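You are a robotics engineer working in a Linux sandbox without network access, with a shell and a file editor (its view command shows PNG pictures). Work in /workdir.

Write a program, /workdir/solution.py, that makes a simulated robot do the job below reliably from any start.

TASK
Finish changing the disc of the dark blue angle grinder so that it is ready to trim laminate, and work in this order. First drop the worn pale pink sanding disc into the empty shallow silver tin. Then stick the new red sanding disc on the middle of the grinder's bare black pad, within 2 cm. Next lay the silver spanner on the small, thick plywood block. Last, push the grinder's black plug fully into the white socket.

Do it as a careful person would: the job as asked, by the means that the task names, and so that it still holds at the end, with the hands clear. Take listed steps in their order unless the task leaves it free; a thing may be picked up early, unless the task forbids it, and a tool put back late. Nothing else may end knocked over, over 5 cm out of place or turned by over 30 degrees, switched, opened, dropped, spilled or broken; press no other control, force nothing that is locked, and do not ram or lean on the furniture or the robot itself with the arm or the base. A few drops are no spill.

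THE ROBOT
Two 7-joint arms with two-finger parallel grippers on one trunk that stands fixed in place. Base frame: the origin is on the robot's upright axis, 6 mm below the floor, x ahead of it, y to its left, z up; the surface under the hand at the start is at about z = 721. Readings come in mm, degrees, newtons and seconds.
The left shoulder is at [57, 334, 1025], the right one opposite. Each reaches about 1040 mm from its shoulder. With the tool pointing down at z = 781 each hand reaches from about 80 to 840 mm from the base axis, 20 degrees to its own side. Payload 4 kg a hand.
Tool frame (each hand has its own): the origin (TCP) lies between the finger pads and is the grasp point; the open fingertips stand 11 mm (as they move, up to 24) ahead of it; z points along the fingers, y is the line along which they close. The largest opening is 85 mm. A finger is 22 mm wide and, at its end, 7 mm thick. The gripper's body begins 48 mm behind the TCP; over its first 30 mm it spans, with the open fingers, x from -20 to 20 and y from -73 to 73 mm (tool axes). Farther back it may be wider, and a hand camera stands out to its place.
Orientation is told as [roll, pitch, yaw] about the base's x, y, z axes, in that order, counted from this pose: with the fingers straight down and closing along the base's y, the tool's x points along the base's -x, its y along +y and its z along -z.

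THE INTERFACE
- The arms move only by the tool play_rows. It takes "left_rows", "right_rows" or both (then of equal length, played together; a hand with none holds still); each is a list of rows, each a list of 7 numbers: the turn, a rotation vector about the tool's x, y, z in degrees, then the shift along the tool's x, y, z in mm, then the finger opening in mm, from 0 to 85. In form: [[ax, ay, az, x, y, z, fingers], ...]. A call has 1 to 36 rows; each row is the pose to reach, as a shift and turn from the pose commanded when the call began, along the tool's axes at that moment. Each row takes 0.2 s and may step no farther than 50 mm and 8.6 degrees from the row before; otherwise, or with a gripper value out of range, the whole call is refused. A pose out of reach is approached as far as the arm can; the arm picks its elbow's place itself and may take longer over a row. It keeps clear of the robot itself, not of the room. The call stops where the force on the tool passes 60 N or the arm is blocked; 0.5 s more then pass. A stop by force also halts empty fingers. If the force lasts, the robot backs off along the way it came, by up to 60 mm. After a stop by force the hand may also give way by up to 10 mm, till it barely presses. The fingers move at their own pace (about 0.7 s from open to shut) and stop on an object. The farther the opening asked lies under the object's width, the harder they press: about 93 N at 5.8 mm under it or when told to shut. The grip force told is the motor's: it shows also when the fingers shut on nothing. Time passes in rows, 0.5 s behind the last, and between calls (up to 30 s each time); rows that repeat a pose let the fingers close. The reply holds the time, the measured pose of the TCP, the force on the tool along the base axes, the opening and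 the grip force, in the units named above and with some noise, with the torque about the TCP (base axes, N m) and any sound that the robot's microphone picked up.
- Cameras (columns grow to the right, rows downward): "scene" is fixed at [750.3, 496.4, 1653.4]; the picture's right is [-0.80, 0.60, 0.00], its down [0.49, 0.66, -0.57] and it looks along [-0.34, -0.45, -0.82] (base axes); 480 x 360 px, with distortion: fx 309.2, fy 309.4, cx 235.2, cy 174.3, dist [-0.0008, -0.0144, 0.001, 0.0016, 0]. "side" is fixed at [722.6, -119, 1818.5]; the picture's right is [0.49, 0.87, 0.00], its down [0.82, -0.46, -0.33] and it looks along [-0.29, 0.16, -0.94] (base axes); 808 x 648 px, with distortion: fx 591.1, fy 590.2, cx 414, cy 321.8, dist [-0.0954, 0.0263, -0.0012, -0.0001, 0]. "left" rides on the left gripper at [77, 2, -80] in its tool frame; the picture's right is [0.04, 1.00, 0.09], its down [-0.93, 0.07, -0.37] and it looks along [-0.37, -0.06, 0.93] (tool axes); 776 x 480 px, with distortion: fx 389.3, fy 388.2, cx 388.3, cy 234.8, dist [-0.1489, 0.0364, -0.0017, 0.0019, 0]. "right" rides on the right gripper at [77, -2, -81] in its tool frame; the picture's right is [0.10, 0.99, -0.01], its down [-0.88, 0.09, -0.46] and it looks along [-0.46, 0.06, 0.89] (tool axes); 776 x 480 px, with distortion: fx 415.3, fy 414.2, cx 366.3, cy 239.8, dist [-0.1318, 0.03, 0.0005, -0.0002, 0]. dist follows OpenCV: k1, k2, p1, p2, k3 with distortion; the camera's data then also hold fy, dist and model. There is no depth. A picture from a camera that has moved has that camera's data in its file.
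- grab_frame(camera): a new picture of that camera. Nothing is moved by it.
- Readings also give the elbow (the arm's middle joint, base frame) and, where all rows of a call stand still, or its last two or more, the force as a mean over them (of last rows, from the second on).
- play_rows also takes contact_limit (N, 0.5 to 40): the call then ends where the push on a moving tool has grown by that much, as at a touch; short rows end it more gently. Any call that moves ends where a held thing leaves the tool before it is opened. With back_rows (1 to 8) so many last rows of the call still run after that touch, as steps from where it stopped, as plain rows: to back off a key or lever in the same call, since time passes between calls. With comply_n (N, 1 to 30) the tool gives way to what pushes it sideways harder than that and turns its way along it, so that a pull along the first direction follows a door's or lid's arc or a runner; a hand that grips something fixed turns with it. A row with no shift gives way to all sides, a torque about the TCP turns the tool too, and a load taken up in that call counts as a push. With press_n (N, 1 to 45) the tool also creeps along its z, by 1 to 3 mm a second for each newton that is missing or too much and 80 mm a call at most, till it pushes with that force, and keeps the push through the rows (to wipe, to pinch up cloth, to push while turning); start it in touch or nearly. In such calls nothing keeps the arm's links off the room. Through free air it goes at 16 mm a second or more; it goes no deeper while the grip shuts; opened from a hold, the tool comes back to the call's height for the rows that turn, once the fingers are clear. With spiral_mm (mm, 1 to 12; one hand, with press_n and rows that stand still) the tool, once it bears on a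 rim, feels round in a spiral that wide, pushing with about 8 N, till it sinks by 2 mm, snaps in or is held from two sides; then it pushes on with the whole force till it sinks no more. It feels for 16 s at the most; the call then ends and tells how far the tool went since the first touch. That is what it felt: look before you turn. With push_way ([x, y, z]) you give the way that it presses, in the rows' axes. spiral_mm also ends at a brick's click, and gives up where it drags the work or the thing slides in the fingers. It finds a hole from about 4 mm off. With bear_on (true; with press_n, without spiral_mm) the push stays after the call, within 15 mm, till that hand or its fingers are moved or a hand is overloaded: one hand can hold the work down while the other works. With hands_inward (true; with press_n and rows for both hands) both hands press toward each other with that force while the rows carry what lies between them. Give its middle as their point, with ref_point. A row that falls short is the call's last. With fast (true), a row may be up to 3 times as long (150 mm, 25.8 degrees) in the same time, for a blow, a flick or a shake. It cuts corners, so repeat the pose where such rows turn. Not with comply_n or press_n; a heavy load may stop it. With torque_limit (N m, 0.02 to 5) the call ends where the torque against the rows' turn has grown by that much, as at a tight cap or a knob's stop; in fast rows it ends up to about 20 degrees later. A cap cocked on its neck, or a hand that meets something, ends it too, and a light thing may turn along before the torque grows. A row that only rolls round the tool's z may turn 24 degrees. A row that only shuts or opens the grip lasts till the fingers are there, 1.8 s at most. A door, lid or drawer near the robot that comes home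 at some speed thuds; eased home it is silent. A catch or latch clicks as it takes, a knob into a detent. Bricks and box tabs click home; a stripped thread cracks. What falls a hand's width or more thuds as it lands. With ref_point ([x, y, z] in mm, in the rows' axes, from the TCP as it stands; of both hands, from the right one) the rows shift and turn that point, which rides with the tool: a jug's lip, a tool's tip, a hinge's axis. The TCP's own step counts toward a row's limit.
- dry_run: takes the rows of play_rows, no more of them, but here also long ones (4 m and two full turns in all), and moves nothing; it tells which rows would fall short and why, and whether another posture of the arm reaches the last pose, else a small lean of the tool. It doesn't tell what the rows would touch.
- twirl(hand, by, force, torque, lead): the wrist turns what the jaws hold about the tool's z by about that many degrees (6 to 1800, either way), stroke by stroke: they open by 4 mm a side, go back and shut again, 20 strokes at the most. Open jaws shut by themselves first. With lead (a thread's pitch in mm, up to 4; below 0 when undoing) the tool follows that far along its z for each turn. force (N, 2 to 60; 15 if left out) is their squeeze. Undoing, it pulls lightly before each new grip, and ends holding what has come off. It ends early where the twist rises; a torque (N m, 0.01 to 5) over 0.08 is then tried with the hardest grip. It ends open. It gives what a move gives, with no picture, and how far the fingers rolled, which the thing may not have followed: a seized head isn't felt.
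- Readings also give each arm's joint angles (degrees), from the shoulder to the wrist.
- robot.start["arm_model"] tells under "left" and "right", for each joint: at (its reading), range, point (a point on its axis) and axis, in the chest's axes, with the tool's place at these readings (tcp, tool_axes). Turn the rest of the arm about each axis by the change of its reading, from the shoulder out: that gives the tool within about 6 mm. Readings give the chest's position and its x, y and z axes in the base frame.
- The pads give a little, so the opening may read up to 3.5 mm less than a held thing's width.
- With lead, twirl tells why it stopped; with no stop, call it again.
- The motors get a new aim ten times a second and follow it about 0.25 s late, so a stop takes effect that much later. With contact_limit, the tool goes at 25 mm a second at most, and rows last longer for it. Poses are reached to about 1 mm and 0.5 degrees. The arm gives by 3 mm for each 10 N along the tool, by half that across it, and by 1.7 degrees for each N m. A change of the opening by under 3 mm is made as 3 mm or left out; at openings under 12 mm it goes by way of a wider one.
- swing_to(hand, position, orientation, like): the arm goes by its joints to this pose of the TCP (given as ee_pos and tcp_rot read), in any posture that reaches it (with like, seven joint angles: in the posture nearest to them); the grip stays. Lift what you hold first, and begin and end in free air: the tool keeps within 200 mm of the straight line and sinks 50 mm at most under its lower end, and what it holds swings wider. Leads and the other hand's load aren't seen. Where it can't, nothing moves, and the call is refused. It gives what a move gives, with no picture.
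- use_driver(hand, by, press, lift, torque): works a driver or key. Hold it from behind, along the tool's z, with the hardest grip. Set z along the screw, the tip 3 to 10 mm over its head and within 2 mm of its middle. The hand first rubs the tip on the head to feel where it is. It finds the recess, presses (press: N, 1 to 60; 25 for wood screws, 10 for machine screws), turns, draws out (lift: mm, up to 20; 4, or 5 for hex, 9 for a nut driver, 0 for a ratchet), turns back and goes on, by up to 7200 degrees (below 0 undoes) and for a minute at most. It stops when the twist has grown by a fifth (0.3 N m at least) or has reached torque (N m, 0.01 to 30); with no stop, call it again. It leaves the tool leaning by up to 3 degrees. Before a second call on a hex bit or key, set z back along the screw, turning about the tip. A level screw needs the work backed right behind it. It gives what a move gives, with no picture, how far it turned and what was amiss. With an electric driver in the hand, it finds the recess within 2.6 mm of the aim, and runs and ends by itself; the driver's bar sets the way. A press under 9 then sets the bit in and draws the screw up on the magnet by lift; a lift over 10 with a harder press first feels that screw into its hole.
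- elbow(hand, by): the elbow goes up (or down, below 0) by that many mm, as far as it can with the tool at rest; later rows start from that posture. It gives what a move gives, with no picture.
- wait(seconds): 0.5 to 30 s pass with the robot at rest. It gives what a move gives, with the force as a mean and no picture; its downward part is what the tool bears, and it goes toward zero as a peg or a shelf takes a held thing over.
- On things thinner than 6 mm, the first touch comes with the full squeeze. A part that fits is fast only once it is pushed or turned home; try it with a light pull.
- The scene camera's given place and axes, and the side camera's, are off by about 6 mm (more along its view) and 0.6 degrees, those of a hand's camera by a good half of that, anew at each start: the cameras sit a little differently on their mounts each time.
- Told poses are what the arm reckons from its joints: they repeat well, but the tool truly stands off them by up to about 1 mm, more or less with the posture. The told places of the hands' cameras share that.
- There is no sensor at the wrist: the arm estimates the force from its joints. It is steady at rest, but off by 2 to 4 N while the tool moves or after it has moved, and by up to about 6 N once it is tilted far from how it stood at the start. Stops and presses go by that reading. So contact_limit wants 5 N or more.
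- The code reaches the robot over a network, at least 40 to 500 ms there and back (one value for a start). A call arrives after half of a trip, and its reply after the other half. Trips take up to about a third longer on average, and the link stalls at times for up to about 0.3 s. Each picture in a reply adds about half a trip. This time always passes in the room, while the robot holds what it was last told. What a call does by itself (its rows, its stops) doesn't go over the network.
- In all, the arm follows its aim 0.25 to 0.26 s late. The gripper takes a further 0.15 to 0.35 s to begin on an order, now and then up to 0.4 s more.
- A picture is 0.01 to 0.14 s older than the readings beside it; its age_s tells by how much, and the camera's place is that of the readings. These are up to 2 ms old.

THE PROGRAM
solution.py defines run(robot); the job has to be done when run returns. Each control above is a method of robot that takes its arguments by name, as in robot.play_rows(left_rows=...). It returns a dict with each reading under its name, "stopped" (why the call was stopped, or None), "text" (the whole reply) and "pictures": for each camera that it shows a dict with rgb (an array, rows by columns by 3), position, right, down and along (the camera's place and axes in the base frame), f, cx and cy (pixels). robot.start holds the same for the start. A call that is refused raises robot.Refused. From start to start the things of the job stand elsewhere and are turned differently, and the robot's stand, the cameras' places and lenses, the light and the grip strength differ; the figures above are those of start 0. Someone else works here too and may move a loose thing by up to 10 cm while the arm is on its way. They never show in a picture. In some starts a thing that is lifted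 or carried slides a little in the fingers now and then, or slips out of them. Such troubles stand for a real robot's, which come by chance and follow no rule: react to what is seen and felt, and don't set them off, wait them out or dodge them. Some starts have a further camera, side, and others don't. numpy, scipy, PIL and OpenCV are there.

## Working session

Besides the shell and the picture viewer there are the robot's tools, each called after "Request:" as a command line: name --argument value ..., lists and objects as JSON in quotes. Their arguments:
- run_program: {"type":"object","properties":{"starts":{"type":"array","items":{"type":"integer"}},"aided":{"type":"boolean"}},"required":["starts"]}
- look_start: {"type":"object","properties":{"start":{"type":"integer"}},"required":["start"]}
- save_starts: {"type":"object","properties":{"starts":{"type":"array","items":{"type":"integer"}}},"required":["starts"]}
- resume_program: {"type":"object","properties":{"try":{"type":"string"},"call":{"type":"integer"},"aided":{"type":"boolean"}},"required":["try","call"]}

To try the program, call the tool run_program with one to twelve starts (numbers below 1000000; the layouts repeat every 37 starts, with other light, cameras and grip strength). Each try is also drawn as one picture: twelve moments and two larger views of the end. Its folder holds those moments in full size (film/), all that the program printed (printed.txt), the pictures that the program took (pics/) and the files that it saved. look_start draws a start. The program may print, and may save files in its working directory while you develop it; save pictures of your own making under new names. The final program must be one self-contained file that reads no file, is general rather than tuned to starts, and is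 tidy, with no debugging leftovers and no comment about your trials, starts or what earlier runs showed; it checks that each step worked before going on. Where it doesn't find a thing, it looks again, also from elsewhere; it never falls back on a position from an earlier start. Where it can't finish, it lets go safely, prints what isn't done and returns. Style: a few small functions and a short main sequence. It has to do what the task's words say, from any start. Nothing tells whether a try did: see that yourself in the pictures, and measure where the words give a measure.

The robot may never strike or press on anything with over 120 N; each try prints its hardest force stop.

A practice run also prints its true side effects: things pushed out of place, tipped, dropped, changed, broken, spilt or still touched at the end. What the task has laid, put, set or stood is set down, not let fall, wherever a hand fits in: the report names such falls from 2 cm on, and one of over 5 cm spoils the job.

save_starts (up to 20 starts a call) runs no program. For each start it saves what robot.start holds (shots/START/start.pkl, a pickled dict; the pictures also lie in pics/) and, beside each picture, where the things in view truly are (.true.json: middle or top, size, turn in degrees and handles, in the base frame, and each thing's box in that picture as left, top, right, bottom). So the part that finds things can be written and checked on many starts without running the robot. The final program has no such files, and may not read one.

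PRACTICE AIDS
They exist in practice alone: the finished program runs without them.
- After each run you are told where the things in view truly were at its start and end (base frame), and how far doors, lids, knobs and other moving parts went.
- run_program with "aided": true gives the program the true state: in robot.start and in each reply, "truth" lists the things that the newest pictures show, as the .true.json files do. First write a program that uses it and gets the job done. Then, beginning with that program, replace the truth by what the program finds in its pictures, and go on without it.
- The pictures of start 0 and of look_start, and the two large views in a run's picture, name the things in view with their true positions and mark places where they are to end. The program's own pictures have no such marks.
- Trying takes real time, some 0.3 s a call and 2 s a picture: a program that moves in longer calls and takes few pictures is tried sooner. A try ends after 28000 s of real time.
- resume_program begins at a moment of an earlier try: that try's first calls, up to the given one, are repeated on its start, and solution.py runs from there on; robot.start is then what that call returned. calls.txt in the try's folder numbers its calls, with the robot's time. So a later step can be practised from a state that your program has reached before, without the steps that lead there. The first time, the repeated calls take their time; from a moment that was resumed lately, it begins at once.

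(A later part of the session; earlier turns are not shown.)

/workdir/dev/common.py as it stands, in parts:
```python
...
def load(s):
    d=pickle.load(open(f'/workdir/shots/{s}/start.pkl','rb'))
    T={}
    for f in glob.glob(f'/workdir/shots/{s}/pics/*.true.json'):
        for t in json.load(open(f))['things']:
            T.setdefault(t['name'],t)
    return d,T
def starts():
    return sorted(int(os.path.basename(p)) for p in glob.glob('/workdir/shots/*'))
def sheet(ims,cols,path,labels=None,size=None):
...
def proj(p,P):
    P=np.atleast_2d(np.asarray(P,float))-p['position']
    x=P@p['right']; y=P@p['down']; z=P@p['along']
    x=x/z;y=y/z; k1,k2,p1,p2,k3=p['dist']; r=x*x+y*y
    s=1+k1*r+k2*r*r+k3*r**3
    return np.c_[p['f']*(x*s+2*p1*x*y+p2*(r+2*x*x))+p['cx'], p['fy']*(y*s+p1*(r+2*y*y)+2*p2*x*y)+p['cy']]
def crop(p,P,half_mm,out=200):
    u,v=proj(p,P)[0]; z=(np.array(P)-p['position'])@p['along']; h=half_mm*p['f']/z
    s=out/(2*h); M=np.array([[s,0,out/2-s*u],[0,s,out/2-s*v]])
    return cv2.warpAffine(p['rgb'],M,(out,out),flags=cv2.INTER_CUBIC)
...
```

```bash
mkdir -p /workdir/src; cd /workdir/src; cat > a_arm.py <<'E'
import itertools

import cv2
import numpy as np
from scipy import fft, ndimage, optimize
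from scipy.spatial.transform import Rotation

UP = np.array([0.0, 0.0, 1.0])
FINGERS_DOWN = np.diag([-1.0, 1.0, -1.0])
WIDE = 85.0     # largest opening of the fingers, mm
TIP = 24.0      # nearly shut fingertips stand this far ahead of the TCP


class Trouble(Exception):
    """A step did not work."""


# ---------------------------------------------------------------- geometry
# A pose is [x, y, z, lean_x, lean_y, yaw]: the tool points down, is turned by
# yaw about the vertical and then leaned by a level rotation vector (degrees).

def unit(v):
    return v / np.linalg.norm(v, axis=-1, keepdims=True)


def heading(angle):
    angle = np.radians(angle)
    return np.stack([np.cos(angle), np.sin(angle), 0 * angle], -1)


def bearing(v):
    return np.degrees(np.arctan2(v[1], v[0]))


def wrap(angle, period=360):
    return (angle + period / 2) % period - period / 2


def turn(vector):
    return Rotation.from_rotvec(vector, degrees=True).as_matrix()


def turn_of(matrix):
    return Rotation.from_matrix(matrix).as_rotvec(degrees=True)


def axes_of(pose):
    return turn(pose[..., 3:] * [1, 1, 0]) @ turn(pose[..., 3:] * UP) @ FINGERS_DOWN


def pose_at(place, yaw=0.0, lean=0.0, toward=0.0):
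    """The pose whose fingers lean out of the vertical toward a bearing."""
    return np.r_[place, lean * heading(toward - 90)[:2], yaw]


def pose_from(place, axes, near_yaw):
    pose = pose_at(place, 0, np.degrees(np.arccos(np.clip(-axes[2, 2], -1, 1))), bearing(axes[:, 2]))
    yaw = bearing(turn(pose[3:]).T @ axes[:, 1]) - 90
    return np.r_[pose[:5], near_yaw + wrap(yaw - near_yaw)]


def shifted(pose, by):
    return np.r_[pose[:3] + by, pose[3:]]


def at_height(pose, z):
    return np.r_[pose[:2], z, pose[3:]]


# -------------------------------------------------------------------- arms

class Arm:
    """One arm: its readings, its moves and a model that foresees them."""

    def __init__(self, robot, hand):
        self.robot, self.hand = robot, hand
        self.side = 1 if hand == "left" else -1
        model = robot.start["arm_model"][hand]
        chest, origin = np.array(robot.start["chest axes"]), np.array(robot.start["chest position"])
        self.zero, self.limits = np.array(model["at"]), np.array(model["range"]).T
        self.pivots, self.hinges = model["point"] @ chest + origin, unit(model["axis"] @ chest)
        self.zero_tcp, self.zero_axes = model["tcp"] @ chest + origin, turn(turn_of((model["tool_axes"] @ chest).T))
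        self.pose, self.opening = np.zeros(6), WIDE
        self.camera_error = np.zeros(6)
        self.read(robot.start)

    def read(self, reply):
        axes = Rotation.from_euler("xyz", reply[self.hand + "_tcp_rot"], degrees=True).as_matrix() @ FINGERS_DOWN
        self.pose = pose_from(reply[self.hand + "_ee_pos"], axes, self.pose[5])
        self.joints = np.array(reply[self.hand + "_joint angles"])
        self.width = reply[self.hand + "_width"]
        return reply

    def play(self, poses, **options):
        poses, axes = np.array(poses), axes_of(self.pose)
        rows = np.c_[turn_of(axes.T @ axes_of(poses)), (poses[:, :3] - self.pose[:3]) @ axes,
                     np.full(len(poses), self.opening)]
        reply = self.robot.play_rows(**{self.hand + "_rows": rows.tolist()}, **options)
        self.pose = (self.pose + poses[-1]) / 2
        return self.read(reply)

    def steps(self, poses, step):
        rows = [self.pose]
        for pose in poses:
            way = pose - rows[-1]
            count = max(np.linalg.norm(way[:3]) / step, (np.linalg.norm(way[3:5]) + abs(way[5])) / 8)
            rows += list(np.linspace(rows[-1], pose, int(count) + 2)[1:])
        return rows[1:]

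    def go(self, *poses, step=35):
        """Move through the poses in free air."""
        rows = self.steps(poses, step)
        for first in range(0, len(rows), 36):
            stop = self.play(rows[first:first + 36])["stopped"]
            if stop:
                raise Trouble(stop)

    def forward(self, joints):
        """Tool places and axes, and the joints' points and axes, for rows of joint angles."""
        axes, shift, points, hinges = np.tile(np.eye(3), (len(joints), 1, 1)), 0, [], []
        for angle, pivot, hinge in zip((joints - self.zero).T, self.pivots, self.hinges):
            points.append(axes @ pivot + shift)
            hinges.append(axes @ hinge)
            axes = axes @ turn(angle[:, None] * hinge)
            shift = points[-1] - axes @ pivot
        return axes @ self.zero_tcp + shift, axes @ self.zero_axes, np.stack(points, 1), np.stack(hinges, 1)

    def follow(self, joints, poses):
        """The least change of the joints that reaches the nearby poses, and what is left over."""
        goal = axes_of(poses)
        for _ in range(3):
            place, axes, points, hinges = self.forward(joints)
            miss = np.c_[(poses[:, :3] - place) / 300, np.radians(turn_of(goal @ axes.mT))]
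            rates = np.concatenate([np.cross(hinges, place[:, None] - points) / 300, hinges], 2)
            change = rates @ np.linalg.solve(rates.mT @ rates + 1e-3 * np.eye(6), miss[..., None])
            joints = np.clip(joints + np.degrees(change[..., 0]).clip(-20, 20), *self.limits)
        return joints, points, 300 * np.linalg.norm(miss, axis=1)
E
cd ../dev; cat > t3.py <<'E'
from common import *
exec(open('../src/a_arm.py').read())
class R: pass
SURVEY=[(470,60,0,10,0),(480,60,70,0,0),(330,230,0,0,0),(520,330,-25,10,-60),(380,520,-25,0,0)]
names=['used sanding disc','new coarse disc','shallow tin','grinder pad face','spanner','plywood block','grinder plug','socket','glue spreader']
cov=[];M=[]
for s in starts():
    d,T=load(s)
    if s>36 or not T: continue
    r=R(); r.start=d; c=np.zeros(len(names)); m=[]
    for h in ('left','right'):
        a=Arm(r,h); z=a.pose[2]+100; pic=d['pictures'][h]; A=axes_of(a.pose)
        Rc=A.T@np.c_[pic['right'],pic['down'],pic['along']]; tc=A.T@(pic['position']-a.pose[:3])
        P=[at_height(a.pose,z)]+[pose_at([x,y*a.side,z],yaw*a.side,l,t*a.side) for x,y,yaw,l,t in SURVEY]
        q=a.joints[None]; Q=[];E=[]
        for p in a.steps(P,30):
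            q,pts,e=a.follow(q,p[None]); Q.append(q[0]);E.append(e[0])
        Q=np.array(Q); m+=[np.minimum(Q-a.limits[0],a.limits[1]-Q).min(),max(E),Q[:,1].min()]
        for p in P[1:]:
            A=axes_of(p); W=A@Rc; v=dict(pic,position=p[:3]+A@tc,right=W[:,0],down=W[:,1],along=W[:,2])
            for i,n in enumerate(names):
                if n not in T: c[i]=9; continue
                X=T[n].get('centre',T[n].get('top')); u,w=proj(v,X)[0]
                c[i]+= (40<u<736 and 30<w<300) or (300<u<470 and 30<w<440)
    cov.append(c);M.append(m)
np.set_printoptions(suppress=True,linewidth=200)
print(names); print(np.min(cov,0),np.median(cov,0)); print(np.min(M,0).round(),np.median(M,0).round(),np.max(M,0).round())
S=np.array([load(s)[1]['grinder plug']['size'] for s in range(36)]); print(S.T)
E
python3 t3.py
```

```text
['used sanding disc', 'new coarse disc', 'shallow tin', 'grinder pad face', 'spanner', 'plywood block', 'grinder plug', 'socket', 'glue spreader']
[4. 5. 3. 1. 4. 3. 3. 2. 0.] [6. 7. 6. 4. 6. 7. 7. 3. 1.]
[  0.   0. -54.   0.  19. -49.] [ 0. 98. -3.  0. 79. -3.] [  1. 569.  29.   0. 528.  25.]
[[34. 34. 33. 38. 34. 37. 34. 33. 37. 34. 34. 34. 34. 39. 35. 34. 33. 35. 37. 39. 34. 33. 39. 33. 38. 37. 37. 34. 34. 37. 38. 34. 33. 35. 35. 38.]
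 [38. 38. 37. 42. 38. 42. 38. 37. 41. 38. 38. 38. 38. 43. 39. 37. 37. 38. 41. 43. 38. 37. 43. 37. 42. 41. 42. 38. 38. 41. 42. 38. 37. 38. 39. 42.]
 [41. 40. 40. 45. 40. 45. 41. 40. 44. 41. 41. 41. 41. 46. 42. 40. 40. 41. 44. 46. 40. 40. 46. 40. 45. 44. 45. 40. 41. 44. 45. 41. 40. 41. 42. 45.]]
```

```bash
cd /workdir/dev; cat > t4.py <<'E'
from common import *
exec(open('../src/a_arm.py').read())
np.set_printoptions(suppress=True,linewidth=200)
class R: pass
rows=[]
for s in range(36):
    d,T=load(s); r=R(); r.start=d; a=Arm(r,'left'); b=Arm(r,'right')
    tz=T['plywood block']['foot_top_z'][0]
    rows.append([s,tz,a.pose[2],b.pose[2],a.joints[5],T['glue spreader']['centre'][2] if 'glue spreader' in T else 0,T['glue spreader']['centre'][0] if 'glue spreader' in T else 0,T['socket']['size'][0],T['grinder plug']['size'][0]])
print(np.array(rows).T.round().astype(int))
d,T=load(0); r=R(); r.start=d; a=Arm(r,'left')
for y in (0,150,330,500):
    o=[]
    for x in (300,380,460,540,620):
        P=[pose_at([x,y,1000]),pose_at([x,y,1300])]; q=a.joints[None]; zz=0
        for p in a.steps(P,10):
            q,pts,e=a.follow(q,p[None])
            if np.minimum(q-a.limits[0],a.limits[1]-q).min()<5 or e>2: break
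            zz=p[2]; q2=q[0,1]
        o.append((int(zz),int(q2)))
    print(y,o)
E
python3 t4.py
```

```text
[[   0    1    2    3    4    5    6    7    8    9   10   11   12   13   14   15   16   17   18   19   20   21   22   23   24   25   26   27   28   29   30   31   32   33   34   35]
 [ 721  710  707  798  702  774  725  704  766  712  719  712  721  807  726  693  702  716  768  810  707  701  801  700  796  776  787  706  708  779  784  710  686  717  717  782]
 [1092  995  990 1068  991 1096 1014 1057 1064 1011 1037 1070 1071 1160 1084  974 1029 1048 1123 1099 1040 1015 1156 1013 1158 1119 1095 1020 1013 1118 1067 1005 1016 1085 1082 1088]
 [1085 1073 1071 1106  990 1089 1040 1016 1138  995 1064  977 1046 1118 1085 1028  978  992 1112 1113 1074 1003 1133 1064 1143 1077 1112 1008  980 1099 1108 1039 1013 1065 1023 1118]
 [  89   87   72   80   75   89   77   80   80   75   80  100   82   96   84   78   79   91   91   88   84   79   95   72   96   93   84   81   77   90   85   78   71   84   84   87]
 [ 986  977  963 1098  950 1052  972  941 1066  952  992  973  997 1120  993  930  950  969 1064 1123  955  965 1096  968 1083 1043 1090  965  961 1060 1089  952  932  996  997 1047]
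 [ 553  706  652  695  713  688  710  701  731  654  595  610  644  661  595  659  675  726  765  696  700  592  679  622  622  779  622  619  661  687  713  680  626  685  638  662]
 [  84   84   84   84   84   84   84   84   84   84   84   84   84   84   84   84   84   84   84   84   84   84   84   84   84   84   84   84   84   84   84   84   84   84   84   84]
 [  34   34   33   38   34   37   34   33   37   34   34   34   34   39   35   34   33   35   37   39   34   33   39   33   38   37   37   34   34   37   38   34   33   35   35   38]]
0 [(1212, 25), (1193, 32), (1154, 39), (1116, 48), (1048, 60)]
150 [(1241, 13), (1222, 22), (1193, 31), (1154, 39), (1106, 49)]
330 [(1222, 23), (1222, 21), (1203, 28), (1174, 37), (1125, 46)]
500 [(1174, 34), (1116, 34), (1116, 37), (1077, 44), (1002, 53)]
```

```bash
cd /workdir/dev; sed -i 's/^SURVEY=.*/SURVEY=[(470,100,-10,12,0),(410,90,70,0,0),(300,170,0,0,0),(470,300,20,8,0),(340,400,-30,0,0)]/; s/z=a.pose\[2\]+100/z=1150/; s/P=\[at_height(a.pose,z)\]+/P=[pose_at([400,a.pose[1],z])]+/' t3.py; python3 t3.py | head -3
```

```text
['used sanding disc', 'new coarse disc', 'shallow tin', 'grinder pad face', 'spanner', 'plywood block', 'grinder plug', 'socket', 'glue spreader']
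[4. 4. 1. 1. 5. 4. 3. 2. 0.] [5.5 6.  7.  3.  7.  6.  5.  4.  1. ]
[  0.   0. -50.   0.   0. -38.] [  0. 260.  -3.   0. 263.  -4.] [  5. 384.  22.   1. 384.  14.]
```

```bash
cd /workdir/dev; cat > t5.py <<'E'
from common import *
exec(open('../src/a_arm.py').read())
np.set_printoptions(suppress=True,linewidth=200)
class R: pass
SURVEY=[(470,100,-10,12,0),(410,90,70,0,0),(300,170,0,0,0),(470,300,20,8,0),(340,400,-30,0,0)]
for s in (0,2):
    d,T=load(s); r=R(); r.start=d; a=Arm(r,'left'); z=1150; q=a.joints[None]; print(q)
    for x,y,yaw,l,t in SURVEY:
        P=pose_at([x,y,z],yaw,l,t)
        for p in a.steps([P],30): q,pts,e=a.follow(q,p[None])
        a.pose=P; print(P.round(),q.round(),e.round(),pts[0,3].round())
E
python3 t5.py
```

```text
[[-33.8  26.2 -81.6  87.3  25.9  88.6 132.6]]
[ 470.  100. 1150.    0.  -12.  -10.] [[ -8.  28. -75.  71.  38.  93. 132.]] [0.] [ 252.  369. 1398.]
[ 410.   90. 1150.    0.   -0.   70.] [[  1.  23. -56.  68.  19.  98.  59.]] [0.] [ 220.  337. 1414.]
[ 300.  170. 1150.    0.   -0.    0.] [[ -68.    7. -109.   89.    7.   93.  140.]] [3.] [  63.  374. 1444.]
[ 470.  300. 1150.    0.   -8.   20.] [[-46.  18. -71.  79.  20.  88. 138.]] [0.] [ 140.  426. 1427.]
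[ 340.  400. 1150.    0.   -0.  -30.] [[ -80.   35. -117.   89.   32.  105.  175.]] [23.] [  82.  559. 1377.]
[[-14.6  28.9 -44.9  88.   21.1  71.7 146.5]]
[ 470.  100. 1150.    0.  -12.  -10.] [[  1.  20. -50.  71.  24.  87. 143.]] [0.] [ 200.  335. 1422.]
[ 410.   90. 1150.    0.   -0.   70.] [[ 11.  19. -35.  68.  11.  96.  66.]] [0.] [ 189.  311. 1425.]
[ 300.  170. 1150.    0.   -0.    0.] [[-10.  -3. -40.  90.  -2.  93. 150.]] [0.] [  31.  332. 1445.]
[ 470.  300. 1150.    0.   -8.   20.] [[-20.   9. -29.  79.   6.  85. 151.]] [0.] [ 118.  357. 1441.]
[ 340.  400. 1150.    0.   -0.  -30.] [[-32.  -3. -16.  90.  -1.  93. 175.]] [265.] [  37.  322. 1445.]
```

```bash
cd /workdir/dev; sed -i 's/^SURVEY=.*/SURVEY=[(370,60,0,0,0),(510,110,-15,14,0),(500,150,45,10,20),(430,170,140,0,0),(420,270,80,0,0),(510,320,10,12,0),(400,480,20,0,0)]/; s/P=\[pose_at(\[400,a.pose\[1\],z\])\]+/P=[pose_at([430,a.side*200,z])]+/' t3.py; python3 t3.py | head -3
```

```text
['used sanding disc', 'new coarse disc', 'shallow tin', 'grinder pad face', 'spanner', 'plywood block', 'grinder plug', 'socket', 'glue spreader']
[3. 3. 4. 1. 6. 4. 3. 3. 0.] [7. 6. 8. 5. 9. 7. 7. 5. 3.]
[  0.   0. -45.   0.   0. -32.] [ 0. 35.  8.  0. 22.  9.] [ 14. 824.  21.  15. 824.  20.]
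```

```bash
cd /workdir/dev; cat > t5.py <<'E'
from common import *
import sys
exec(open('../src/a_arm.py').read())
np.set_printoptions(suppress=True,linewidth=200)
class R: pass
SURVEY=eval(sys.argv[1]); z=float(sys.argv[2])
Q=[];Q0=[]
for s in range(0,40):
    d,T=load(s); r=R(); r.start=d; a=Arm(r,'left'); q=a.joints[None]; Q0.append(q[0]); o=[]
    for x,y,yaw,l,t in SURVEY:
        P=pose_at([x,y,z],yaw,l,t)
        for p in a.steps([P],30): q,pts,e=a.follow(q,p[None])
        a.pose=P; o.append(q[0])
    Q.append(o)
Q=np.array(Q); print(np.min(Q0,0),np.max(Q0,0))
for i,s in enumerate(SURVEY): print(s,Q[:,i].min(0).round(),Q[:,i].max(0).round())
E
python3 t5.py "[(370,60,0,0,0),(510,110,-15,14,0),(500,150,45,10,20),(430,170,140,0,0),(420,270,80,0,0),(510,320,10,12,0),(400,480,20,0,0)]" 1150;python3 t5.py "[(370,60,0,0,0),(520,110,-10,12,0),(510,150,50,8,20),(430,170,140,0,0),(440,270,80,0,0),(530,320,10,8,0),(450,450,30,0,0)]" 1140
```

```text
[ -39.9  -46.8  -86.6   64.8  -21.4   71.  -159.1] [138.9  46.9  79.5  93.8  46.9 100.5 164.7]
(370, 60, 0, 0, 0) [  -3.  -34.  -85.   70.  -40.   95. -175.] [172.  38. 103.  74.  36. 111. 134.]
(510, 110, -15, 14, 0) [  -9.  -40.  -86.   67.  -43.   83. -158.] [165.  38.  97.  71.  55. 101. 159.]
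(500, 150, 45, 10, 20) [ -11.  -33.  -74.   66.  -67.   89. -175.] [163.  59. 130.  69.  43. 117. 106.]
(430, 170, 140, 0, 0) [ -13.  -19.  -55.    2.  -70.   94. -175.] [158.  39. 117.  75.  17. 117.  18.]
(420, 270, 80, 0, 0) [ -42.  -20.  -73.   74.  -52.   93. -175.] [127.  57. 135.  82.  20. 117.  91.]
(510, 320, 10, 12, 0) [ -48.  -38.  -91.   76.  -54.   80. -144.] [128.  44. 115.  79.  46. 107. 169.]
(400, 480, 20, 0, 0) [ -76.  -42.  -98.   77.  -37.   93. -131.] [103.  37. 111.  81.  42. 111. 175.]
[ -39.9  -46.8  -86.6   64.8  -21.4   71.  -159.1] [138.9  46.9  79.5  93.8  46.9 100.5 164.7]
(370, 60, 0, 0, 0) [  -3.  -35.  -85.   72.  -40.   93. -175.] [171.  39. 103.  76.  36. 109. 134.]
(520, 110, -10, 12, 0) [  -8.  -41.  -84.   65.  -45.   84. -162.] [167.  40.  95.  69.  54. 101. 156.]
(510, 150, 50, 8, 20) [ -10.  -35.  -72.   64.  -69.   89. -175.] [164.  59. 128.  68.  43. 117. 103.]
(430, 170, 140, 0, 0) [ -14.  -19.  -55.   22.  -51.   92. -175.] [157.  60. 133.  77.  17. 117.  18.]
(440, 270, 80, 0, 0) [ -38.  -24.  -72.   73.  -55.   92. -175.] [132.  58. 133.  80.  23. 117.  92.]
(530, 320, 10, 8, 0) [ -40.  -41.  -87.   70.  -55.   85. -147.] [135.  46. 110.  73.  48. 110. 168.]
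(450, 450, 30, 0, 0) [ -62.  -40.  -89.   73.  -45.   93. -145.] [114.  44. 111.  76.  41. 114. 169.]
```

```bash
cd /workdir/dev; python3 - <<'E'
from common import *
np.set_printoptions(suppress=True,linewidth=200)
for h in('left','right'):
    Q=np.array([load(s)[0][h+'_joint angles'] for s in range(40)])
    odd=(Q[:,1]<5)|(Q[:,6]<90)|(Q[:,0]>40)|(Q[:,2]>10)
    print(h,Q[~odd].min(0),Q[~odd].max(0))
    for s in np.where(odd)[0]: print(s,Q[s],load(s)[0][h+'_elbow'],load(s)[0][h+'_ee_pos'])
E
```

```text
left [-39.9  10.6 -86.6  64.8   3.4  71.  125.3] [ 22.2  46.9 -18.9  93.8  46.9  95.6 164.7]
5 [  58.2   21.8   79.5   86.9  -21.4   89.  -159.1] [153.9, 198.2, 1413.1] [450.3, 303.8, 1095.8]
11 [138.9 -46.8  78.9  86.4  46.8 100.5 126. ] [294.9, 520.9, 1316.9] [473.1, 268.6, 1070.1]
right [-44.4  10.2 -83.1  74.7   6.8  70.2 133.5] [  9.7  39.5 -27.7  90.6  39.2  95.6 158.2]
4 [  36.3   33.    65.    90.   -30.5   76.7 -147.6] [253.8, -198.8, 1375.1] [515.2, -357.7, 989.7]
29 [130.2 -27.2  83.4  92.6  27.   90.6 132.5] [189.0, -465.1, 1402.1] [397.9, -229.5, 1099.1]
30 [  36.6   23.7   71.    79.4  -22.4   92.3 -148.1] [205.9, -234.1, 1407.9] [476.2, -394.3, 1108.2]
```

```bash
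cd /workdir/src; cat >> a_arm.py <<'E'

    def clearance(self, poses, points, obstacles):
        """Least gap between the arm, taken as balls, and upright cylinders [x, y, top, radius]."""
        jaw = self.opening / 2
        half = np.array([[6, jaw + 3, 18, 6], [-6, jaw + 3, 18, 6], [0, jaw + 6, -5, 12], [0, jaw + 16, -30, 16],
                         [0, 45 + jaw / 4, -62, 20], [0, 8, -95, 40], [0, 0, -145, 46], [0, 0, -200, 48],
                         [0, 0, -255, 48], [77, 0, -90, 28], [55, 25, -150, 30]])
        balls = np.r_[half, half * [1, -1, 1, 1]]
        forearm = np.linspace(points[:, 5], points[:, 3], 4, axis=1)
        centres = np.concatenate([poses[:, None, :3] + balls[:, :3] @ axes_of(poses).mT, forearm], 1)
        away = centres[:, :, None] - obstacles[:, :3]
        aside, above = np.linalg.norm(away[..., :2], axis=-1) - obstacles[:, 3], away[..., 2]
        gap = np.hypot(aside.clip(0), above.clip(0)) + np.maximum(aside, above).clip(None, 0)
        return (gap.min(2) - np.r_[balls[:, 3], [55] * 4]).min(1)

    def rate(self, routes, obstacles):
        """For each route: the least gap to obstacles (mm) and the least play in the joints (degrees)."""
        joints, last = np.tile(self.joints, (len(routes), 1)), self.pose
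        gap = play = np.full(len(routes), np.inf)
        for goal in routes.swapaxes(0, 1):
            count = int(np.abs((goal - last) / [35, 35, 35, 10, 10, 15]).max()) + 2
            for poses in np.linspace(last, goal, count)[1:]:
                joints, points, miss = self.follow(joints, poses)
                gap = np.minimum(gap, self.clearance(poses, points, obstacles))
                room = np.c_[joints - self.limits[0], self.limits[1] - joints, joints[:, 1], joints[:, 3] - 15]
                play = np.minimum(play, room.min(1) - miss)
            last = goal
        return gap, play

    def choose(self, options, obstacles):
        """Of options (cost, route) the cheapest route that can be reached and keeps clear."""
        costs, routes = map(np.array, zip(*options))
        gap, play = self.rate(routes, np.array(obstacles))
        costs = costs + 3 * (20 - gap).clip(0) + 3 * (12 - play).clip(0) + 1000 * ((gap < -3) | (play < 1))
        best = costs.argmin()
        log("choose", self.hand, routes[best, -1].round(), "gap %.0f play %.0f cost %.0f" % (gap[best], play[best], costs[best]))
        if costs[best] >= 1000:
            raise Trouble(f"the {self.hand} arm has no free way there")
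        return routes[best]

    def unwind(self, pose):
        """Swing to a pose in the posture with the elbow up and out."""
        angles = Rotation.from_matrix(axes_of(pose) @ FINGERS_DOWN).as_euler("xyz", degrees=True)
        reply = self.robot.swing_to(hand=self.hand, position=pose[:3].tolist(), orientation=angles.tolist(),
                                    like=[-30, 28, -75, 85, 28, 90, 135])
        self.pose = pose
        self.read(reply)
E
cd ../dev; cat > c1.py <<'E'
import pickle
def log(*a): pass
SURVEY=[(370,60,0,0,0),(520,110,-10,12,0),(510,150,50,8,20),(430,170,140,0,0),(440,270,80,0,0),(530,320,10,8,0),(450,450,30,0,0)]
def run(robot):
    arms=[Arm(robot,h) for h in('left','right')]; shots=[]; truth={t['name']:t for t in robot.start['truth']}
    def look(a,tag):
        r=robot.grab_frame(camera=a.hand); p=dict(r['pictures'][a.hand]); p['png']=cv2.imencode('.png',p.pop('rgb'))[1]
        truth.update({t['name']:t for t in r['truth']})
        shots.append(dict(p,tag=tag,hand=a.hand,pose=a.pose.copy(),width=a.width,truth=dict(truth)))
    try:
        for a in arms:
            a.go(at_height(a.pose,max(a.pose[2],1100)))
            a.unwind(pose_at([430,a.side*280,1120])); print(a.joints.round(),end=' ')
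            a.go(pose_at([450,a.side*450,1140],30*a.side))
        for a in arms:
            for x,y,yaw,l,t in SURVEY:
                p=pose_at([x,y*a.side,1140],yaw*a.side,l,t*a.side); a.go(p); look(a,'survey')
                if np.abs(a.pose-p).max()>3: print('short',(a.pose-p).round(),a.joints.round())
        a=arms[1]; z0=truth['plywood block']['foot_top_z'][0]
        obs=[[0,0,2000,130],[60,-330,1100,90],[0,0,z0+130,5000]]
        for name,yaws in(('grinder plug',(0,-90,-180,-270)),('socket',(-180,-90,0))):
            P=np.array(truth[name]['centre'])
            for y in yaws:
                op=[(abs(dy)/3+abs(d-100)/5,[pose_at([*(P-heading(y+dy)*d)[:2],z0+180],y+dy)]) for dy in range(-45,46,15) for d in(100,70,40)]
                try: a.go(*a.choose(op,obs)); look(a,name)
                except Trouble as e: print(name,y,str(e)[:60])
        a.go(at_height(a.pose,z0+300))
    finally:
        pickle.dump(shots,open('shots.pkl','wb'))
E
cat ../src/a_arm.py c1.py > ../solution.py
```

```text
(no output)
```

Request:
run_program --starts '[5,11,30]' --aided true

```text
start 5: the program ran to its end; ended at 105 s after 49 calls; force stops 0; side effects: none; picture: runs/016_start5/film.png
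truly, at the start (base frame, mm): used sanding disc middle [535.0, -63.0, 897.0], turned 94.0 degrees; shallow tin middle [781.0, 39.0, 801.0], turned 4.0 degrees; new coarse disc middle [510.0, 138.0, 850.0], turned 94.0 degrees; grinder pad face top [678.0, 458.0, 878.0], turned 94.0 degrees; spanner middle [790.0, 162.0, 778.0], turned 171.0 degrees; plywood block middle [410.0, 291.0, 783.0], turned -77.0 degrees; grinder plug middle [462.0, -82.0, 796.0], turned 75.0 degrees; socket middle [411.0, -390.0, 808.0], turned 94.0 degrees; glue spreader middle [688.0, 292.0, 1052.0], turned 131.0 degrees; wood stain tin middle [557.0, -56.0, 835.0], turned 94.0 degrees; cut-off glue bottle middle [688.0, 292.0, 912.0], turned 106.0 degrees; grinder cord middle [393.0, 342.0, 788.0]; small wax polish tin middle [510.0, 138.0, 812.0], turned 94.0 degrees; grinder switch middle [580.0, 416.0, 805.0], slid to 0.0 (shut 0.0, open 11.0); angle grinder middle [553.0, 449.0, 812.0], turned 4.0 degrees; claw hammer middle [591.0, -377.0, 790.0], turned 101.0 degrees
truly, at the end (base frame, mm): used sanding disc middle [535.0, -63.0, 897.0], turned 94.0 degrees; shallow tin middle [781.0, 39.0, 801.0], turned 4.0 degrees; new coarse disc middle [510.0, 138.0, 850.0], turned 94.0 degrees; grinder pad face top [678.0, 458.0, 878.0], turned 94.0 degrees; spanner middle [790.0, 162.0, 778.0], turned 171.0 degrees; plywood block middle [410.0, 291.0, 783.0], turned -77.0 degrees; grinder plug middle [462.0, -82.0, 796.0], turned 75.0 degrees; socket middle [411.0, -390.0, 808.0], turned 94.0 degrees; glue spreader middle [688.0, 292.0, 1052.0], turned 131.0 degrees; grinder pad middle [678.0, 458.0, 872.0], turned to 0.0 degrees (shut 0.0, open 360.0); angle grinder middle [553.0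, 449.0, 812.0], turned 4.0 degrees; grinder switch middle [580.0, 416.0, 805.0], slid to 0.0 (shut 0.0, open 11.0); claw hammer middle [591.0, -377.0, 790.0], turned 101.0 degrees; cut-off glue bottle middle [688.0, 292.0, 912.0], turned 106.0 degrees; grinder cord middle [393.0, 342.0, 788.0]; flat file middle [617.0, 538.0, 776.0], turned -167.0 degrees
truly, parts that move: grinder switch slides from 0 (shut) to 11 (open) mm: 0 at the start, 0 to 0 on the way, 0 at the end; grinder pad turns from 0 (shut) to 360 (open) degrees: 0 at the start, 0 to 0 on the way, 0 at the end
[-45.  24. -79.  82.  23.  93. 148.] [-45.  24. -79.  83.  23.  93. 148.]

start 11: the program ran to its end; ended at 102 s after 49 calls; force stops 0; side effects: none; picture: runs/016_start11/film.png
truly, at the start (base frame, mm): used sanding disc middle [509.0, -19.0, 824.0], turned 89.0 degrees; shallow tin middle [742.0, -42.0, 736.0], turned 168.0 degrees; new coarse disc middle [503.0, 165.0, 779.0], turned 89.0 degrees; grinder pad face top [681.0, 441.0, 807.0], turned 89.0 degrees; spanner middle [646.0, 126.0, 715.0], turned 81.0 degrees; plywood block middle [402.0, 206.0, 721.0], turned 90.0 degrees; grinder plug middle [432.0, -115.0, 727.0], turned 116.0 degrees; socket middle [369.0, -305.0, 741.0], turned 89.0 degrees; glue spreader middle [610.0, 340.0, 973.0], turned 152.0 degrees; wood stain tin middle [529.0, -14.0, 768.0], turned 89.0 degrees; claw hammer middle [533.0, -308.0, 725.0], turned 96.0 degrees; cut-off glue bottle middle [610.0, 340.0, 842.0], turned 127.0 degrees; amber screw tub middle [677.0, -183.0, 749.0], turned 103.0 degrees; laminate chip middle [617.0, -200.0, 712.0], turned -118.0 degrees; small wax polish tin middle [503.0, 165.0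, 745.0], turned 89.0 degrees; grinder switch middle [589.0, 411.0, 740.0], slid to 0.0 (shut 0.0, open 10.0)
truly, at the end (base frame, mm): used sanding disc middle [509.0, -19.0, 824.0], turned 89.0 degrees; shallow tin middle [742.0, -42.0, 736.0], turned 168.0 degrees; new coarse disc middle [503.0, 165.0, 779.0], turned 89.0 degrees; grinder pad face top [681.0, 441.0, 807.0], turned 89.0 degrees; spanner middle [646.0, 126.0, 715.0], turned 81.0 degrees; plywood block middle [402.0, 206.0, 721.0], turned 90.0 degrees; grinder plug middle [432.0, -115.0, 727.0], turned 116.0 degrees; socket middle [369.0, -305.0, 741.0], turned 89.0 degrees; glue spreader middle [610.0, 340.0, 973.0], turned 152.0 degrees; claw hammer middle [533.0, -308.0, 725.0], turned 96.0 degrees; cut-off glue bottle middle [610.0, 340.0, 842.0], turned 127.0 degrees; grinder pad middle [681.0, 441.0, 801.0], turned to 0.0 degrees (shut 0.0, open 360.0); angle grinder middle [567.0, 443.0, 746.0], turned -1.0 degrees; grinder switch middle [589.0, 411.0, 740.0], slid to 0.0 (shut 0.0, open 10.0); laminate chip middle [617.0, -200.0, 712.0], turned -118.0 degrees; wood stain tin middle [529.0, -14.0, 768.0], turned 89.0 degrees
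truly, parts that move: grinder switch slides from 0 (shut) to 10 (open) mm: 0 at the start, 0 to 0 on the way, 0 at the end; grinder pad turns from 0 (shut) to 360 (open) degrees: 0 at the start, 0 to 0 on the way, 0 at the end
[-44.  23. -78.  82.  23.  92. 148.] [-45.  23. -79.  83.  23.  92. 148.]

start 30: the program ran to its end; ended at 103 s after 49 calls; force stops 0; side effects: none; picture: runs/016_start30/film.png
truly, at the start (base frame, mm): used sanding disc middle [535.0, -236.0, 909.0], turned 85.0 degrees; shallow tin middle [812.0, -288.0, 811.0], turned 155.0 degrees; new coarse disc middle [543.0, -31.0, 857.0], turned 85.0 degrees; grinder pad face top [763.0, 262.0, 890.0], turned 85.0 degrees; spanner middle [754.0, -68.0, 788.0], turned 41.0 degrees; plywood block middle [544.0, 123.0, 793.0], turned 158.0 degrees; grinder plug middle [509.0, -346.0, 801.0], turned 127.0 degrees; socket middle [358.0, -545.0, 818.0], turned 85.0 degrees; glue spreader middle [713.0, 58.0, 1089.0], turned 100.0 degrees; small wax polish tin middle [543.0, -31.0, 820.0], turned 85.0 degrees; cut-off glue bottle middle [713.0, 58.0, 936.0], turned 75.0 degrees; grinder cord middle [431.0, 203.0, 790.0]; wood stain tin middle [558.0, -233.0, 846.0], turned 85.0 degrees; claw hammer middle [539.0, -561.0, 800.0], turned 92.0 degrees; grinder switch middle [658.0, 236.0, 815.0], slid to 0.0 (shut 0.0, open 12.0); laminate chip middle [653.0, -466.0, 784.0], turned 48.0 degrees
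truly, at the end (base frame, mm): used sanding disc middle [535.0, -236.0, 909.0], turned 85.0 degrees; shallow tin middle [812.0, -288.0, 811.0], turned 155.0 degrees; new coarse disc middle [543.0, -31.0, 857.0], turned 85.0 degrees; grinder pad face top [763.0, 262.0, 890.0], turned 85.0 degrees; spanner middle [754.0, -68.0, 788.0], turned 41.0 degrees; plywood block middle [544.0, 123.0, 793.0], turned 158.0 degrees; grinder plug middle [509.0, -346.0, 801.0], turned 127.0 degrees; socket middle [358.0, -545.0, 818.0], turned 85.0 degrees; claw hammer middle [539.0, -561.0, 800.0], turned 92.0 degrees; angle grinder middle [636.0, 273.0, 822.0], turned -5.0 degrees; grinder cord middle [431.0, 203.0, 790.0]; wood stain tin middle [558.0, -233.0, 846.0], turned 85.0 degrees; flat file middle [714.0, 390.0, 786.0], turned -175.0 degrees; grinder switch middle [658.0, 236.0, 815.0], slid to 0.0 (shut 0.0, open 12.0); laminate chip middle [653.0, -466.0, 784.0], turned 48.0 degrees; grinder pad middle [763.0, 262.0, 883.0], turned to 0.0 degrees (shut 0.0, open 360.0)
truly, parts that move: grinder switch slides from 0 (shut) to 12 (open) mm: 0 at the start, 0 to 0 on the way, 0 at the end; grinder pad turns from 0 (shut) to 360 (open) degrees: 0 at the start, 0 to 0 on the way, 0 at the end
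[-46.  24. -80.  83.  23.  92. 148.] [-44.  24. -79.  82.  23.  93. 148.]
```

```bash
ls -la /workdir/runs/016*/ | head -20
```

```text
/workdir/runs/016_start11/:
total 12080
drwxr-xr-x  4 agent agent     4096 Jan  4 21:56 .
drwxr-xr-x 19 agent agent     4096 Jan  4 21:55 ..
-rw-r--r--  1 agent agent      990 Jan  1  1970 calls.txt
drwxr-xr-x  2 agent agent     4096 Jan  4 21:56 film
-rw-r--r--  1 agent agent  1417776 Jan  1  1970 film.png
drwxr-xr-x  2 agent agent     4096 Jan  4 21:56 pics
-rw-r--r--  1 agent agent       74 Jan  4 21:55 printed.txt
-rw-r--r--  1 agent agent 10911605 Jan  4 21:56 shots.pkl
-rw-r--r--  1 agent agent    10031 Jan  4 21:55 solution.py

/workdir/runs/016_start30/:
total 11696
drwxr-xr-x  4 agent agent     4096 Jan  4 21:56 .
drwxr-xr-x 19 agent agent     4096 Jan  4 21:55 ..
-rw-r--r--  1 agent agent      989 Jan  1  1970 calls.txt
drwxr-xr-x  2 agent agent     4096 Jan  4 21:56 film
-rw-r--r--  1 agent agent  1544687 Jan  1  1970 film.png
drwxr-xr-x  2 agent agent     4096 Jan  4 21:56 pics
```

```bash
cd /workdir; mkdir -p data; cat > dev/keep.sh <<'E'
for f in /workdir/runs/*/shots.pkl; do s=${f%/shots.pkl}; s=${s##*_start}; mv $f /workdir/data/$s.pkl; done; ls /workdir/data | tr '\n' ' '
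E
sh dev/keep.sh; cd dev; python3 - <<'E'
from common import *
S=pickle.load(open('../data/11.pkl','rb')); print(S[0].keys())
ims=[cv2.imdecode(s['png'],1) for s in S]
sheet(ims[:14],4,'/tmp/a.png',list(range(14)),(485,300))
E
```

```text
11.pkl 30.pkl 5.pkl dict_keys(['position', 'right', 'down', 'along', 'f', 'cx', 'cy', 'fy', 'dist', 'model', 'age_s', 'png', 'tag', 'hand', 'pose', 'width', 'truth'])
```

View /tmp/a.png

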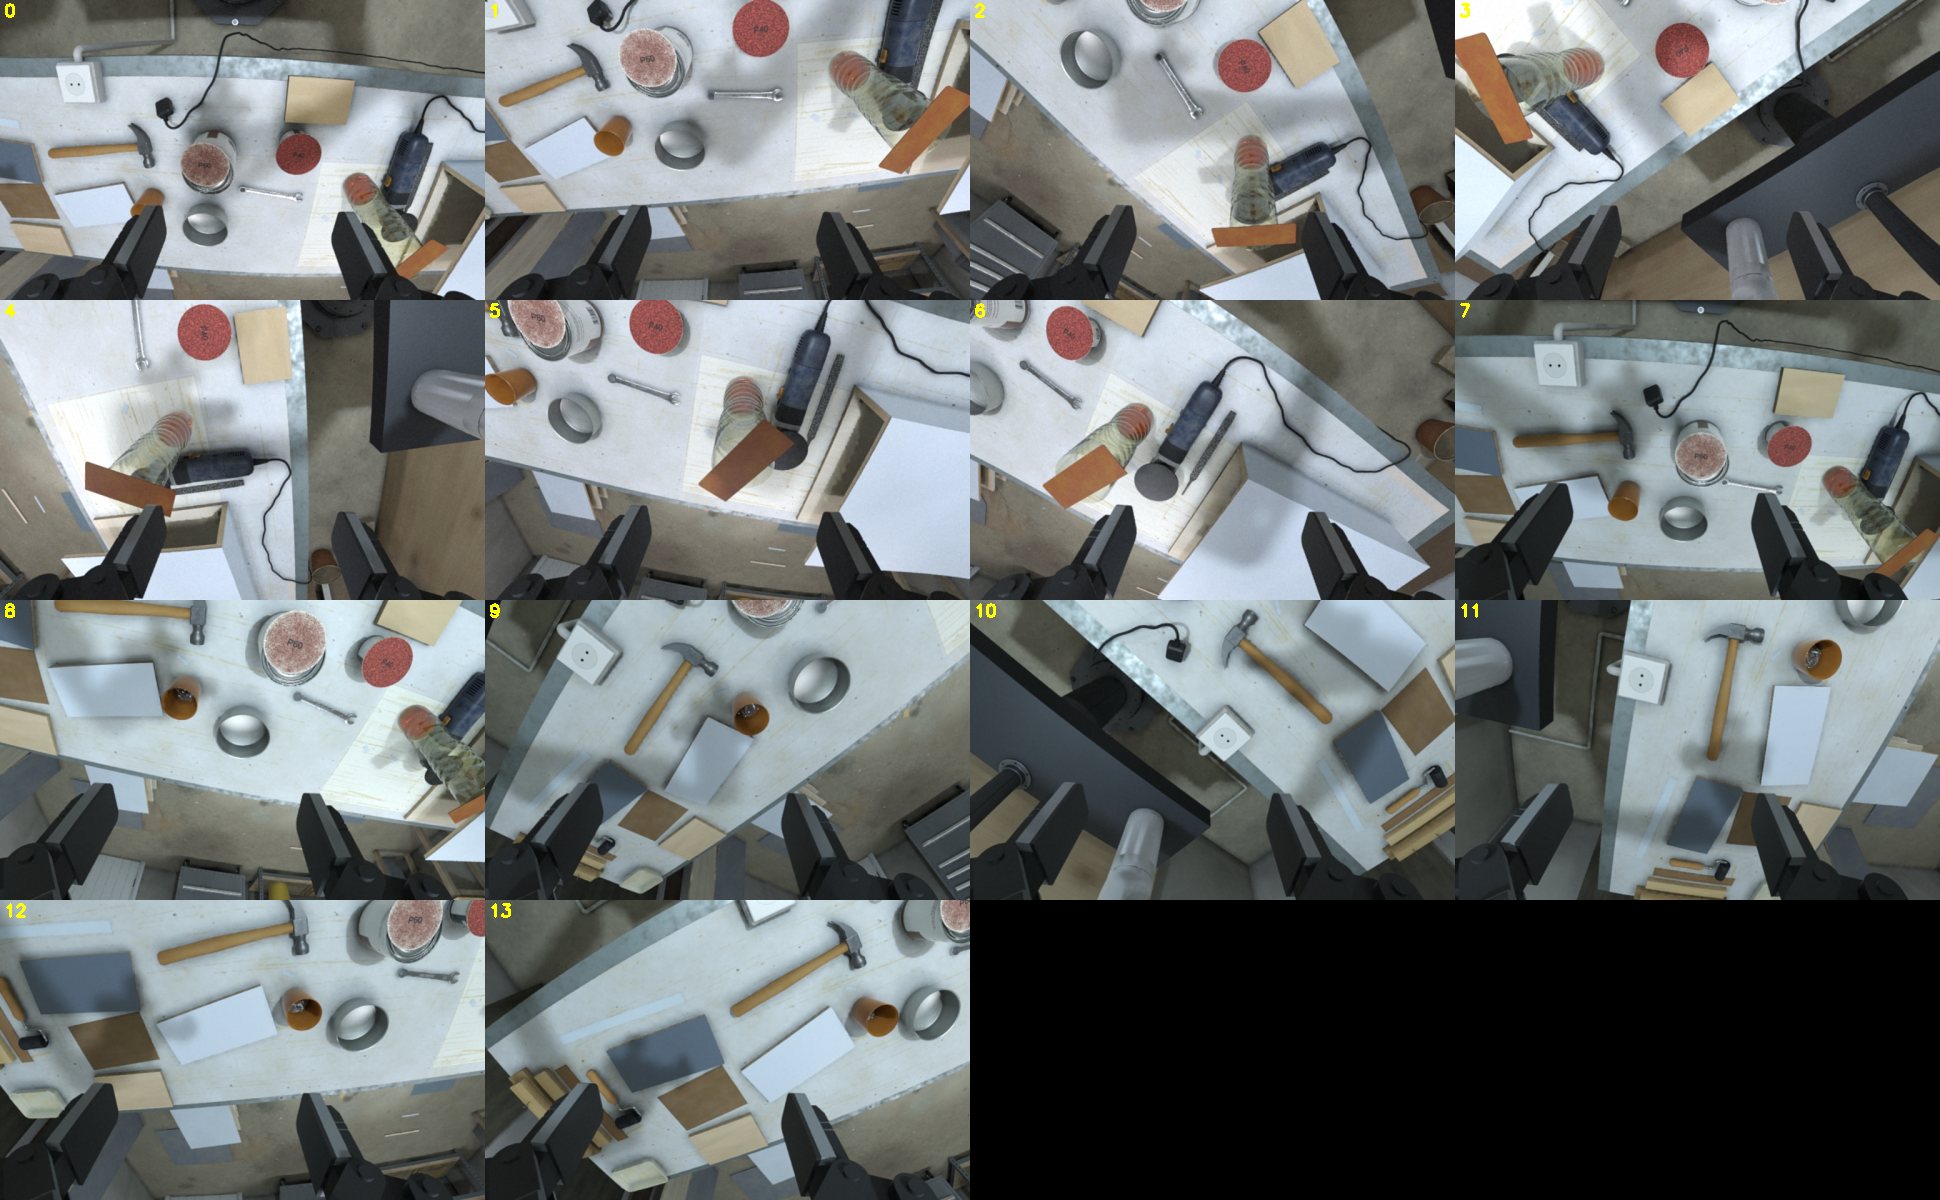

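```bash
cd /workdir/dev; cat > v1.py <<'E'
from common import *
import sys
ims=[];L=[]
for s in sys.argv[1:]:
    S=pickle.load(open(f'../data/{s}.pkl','rb'))
    for v in S:
        if v['tag']!='grinder plug': continue
        v['rgb']=cv2.imdecode(v['png'],1); t=v['truth']['grinder plug']
        ims.append(crop(v,t['centre'],60,300)); L.append(f"{s} yaw{v['pose'][5]:.0f} t{t['tilt']} y{t['yaw']}")
sheet(ims,4,'/tmp/a.png',L)
E
python3 v1.py 5 11 30
```

```text
(no output)
```

View /tmp/a.png

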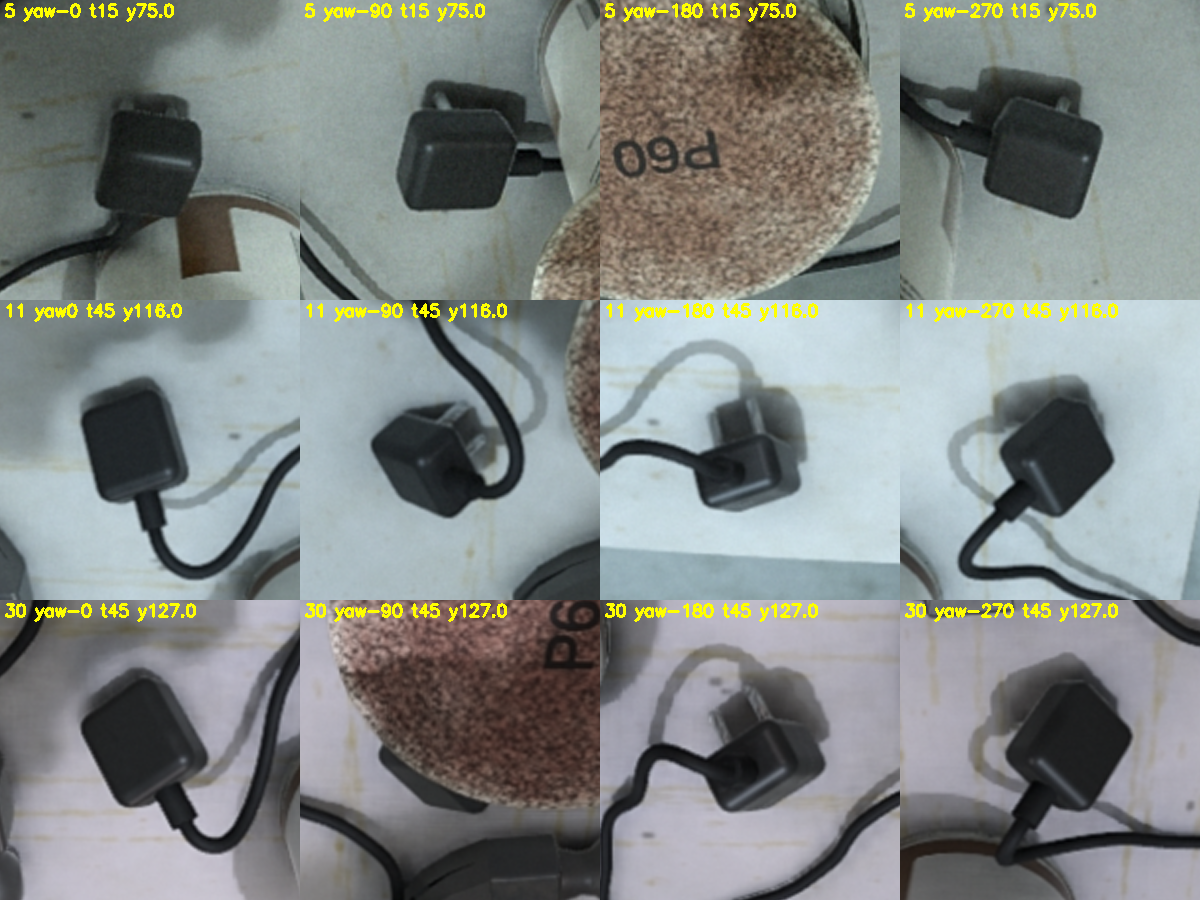

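```bash
cd /workdir/dev; sed -i 's/^SURVEY=.*/SURVEY=[(440,380,10,0,0),(440,200,0,0,0),(370,60,0,0,0),(470,60,80,0,0),(400,500,30,0,0),(480,440,275,0,0)]/' c1.py; python3 t5.py "[(430,280,0,0,0),(450,450,30,0,0),(440,380,10,0,0),(440,200,0,0,0),(370,60,0,0,0),(470,60,80,0,0),(400,500,30,0,0),(480,440,275,0,0)]" 1140 >/dev/null; cat ../src/a_arm.py c1.py > ../solution.py
```

```text
(no output)
```

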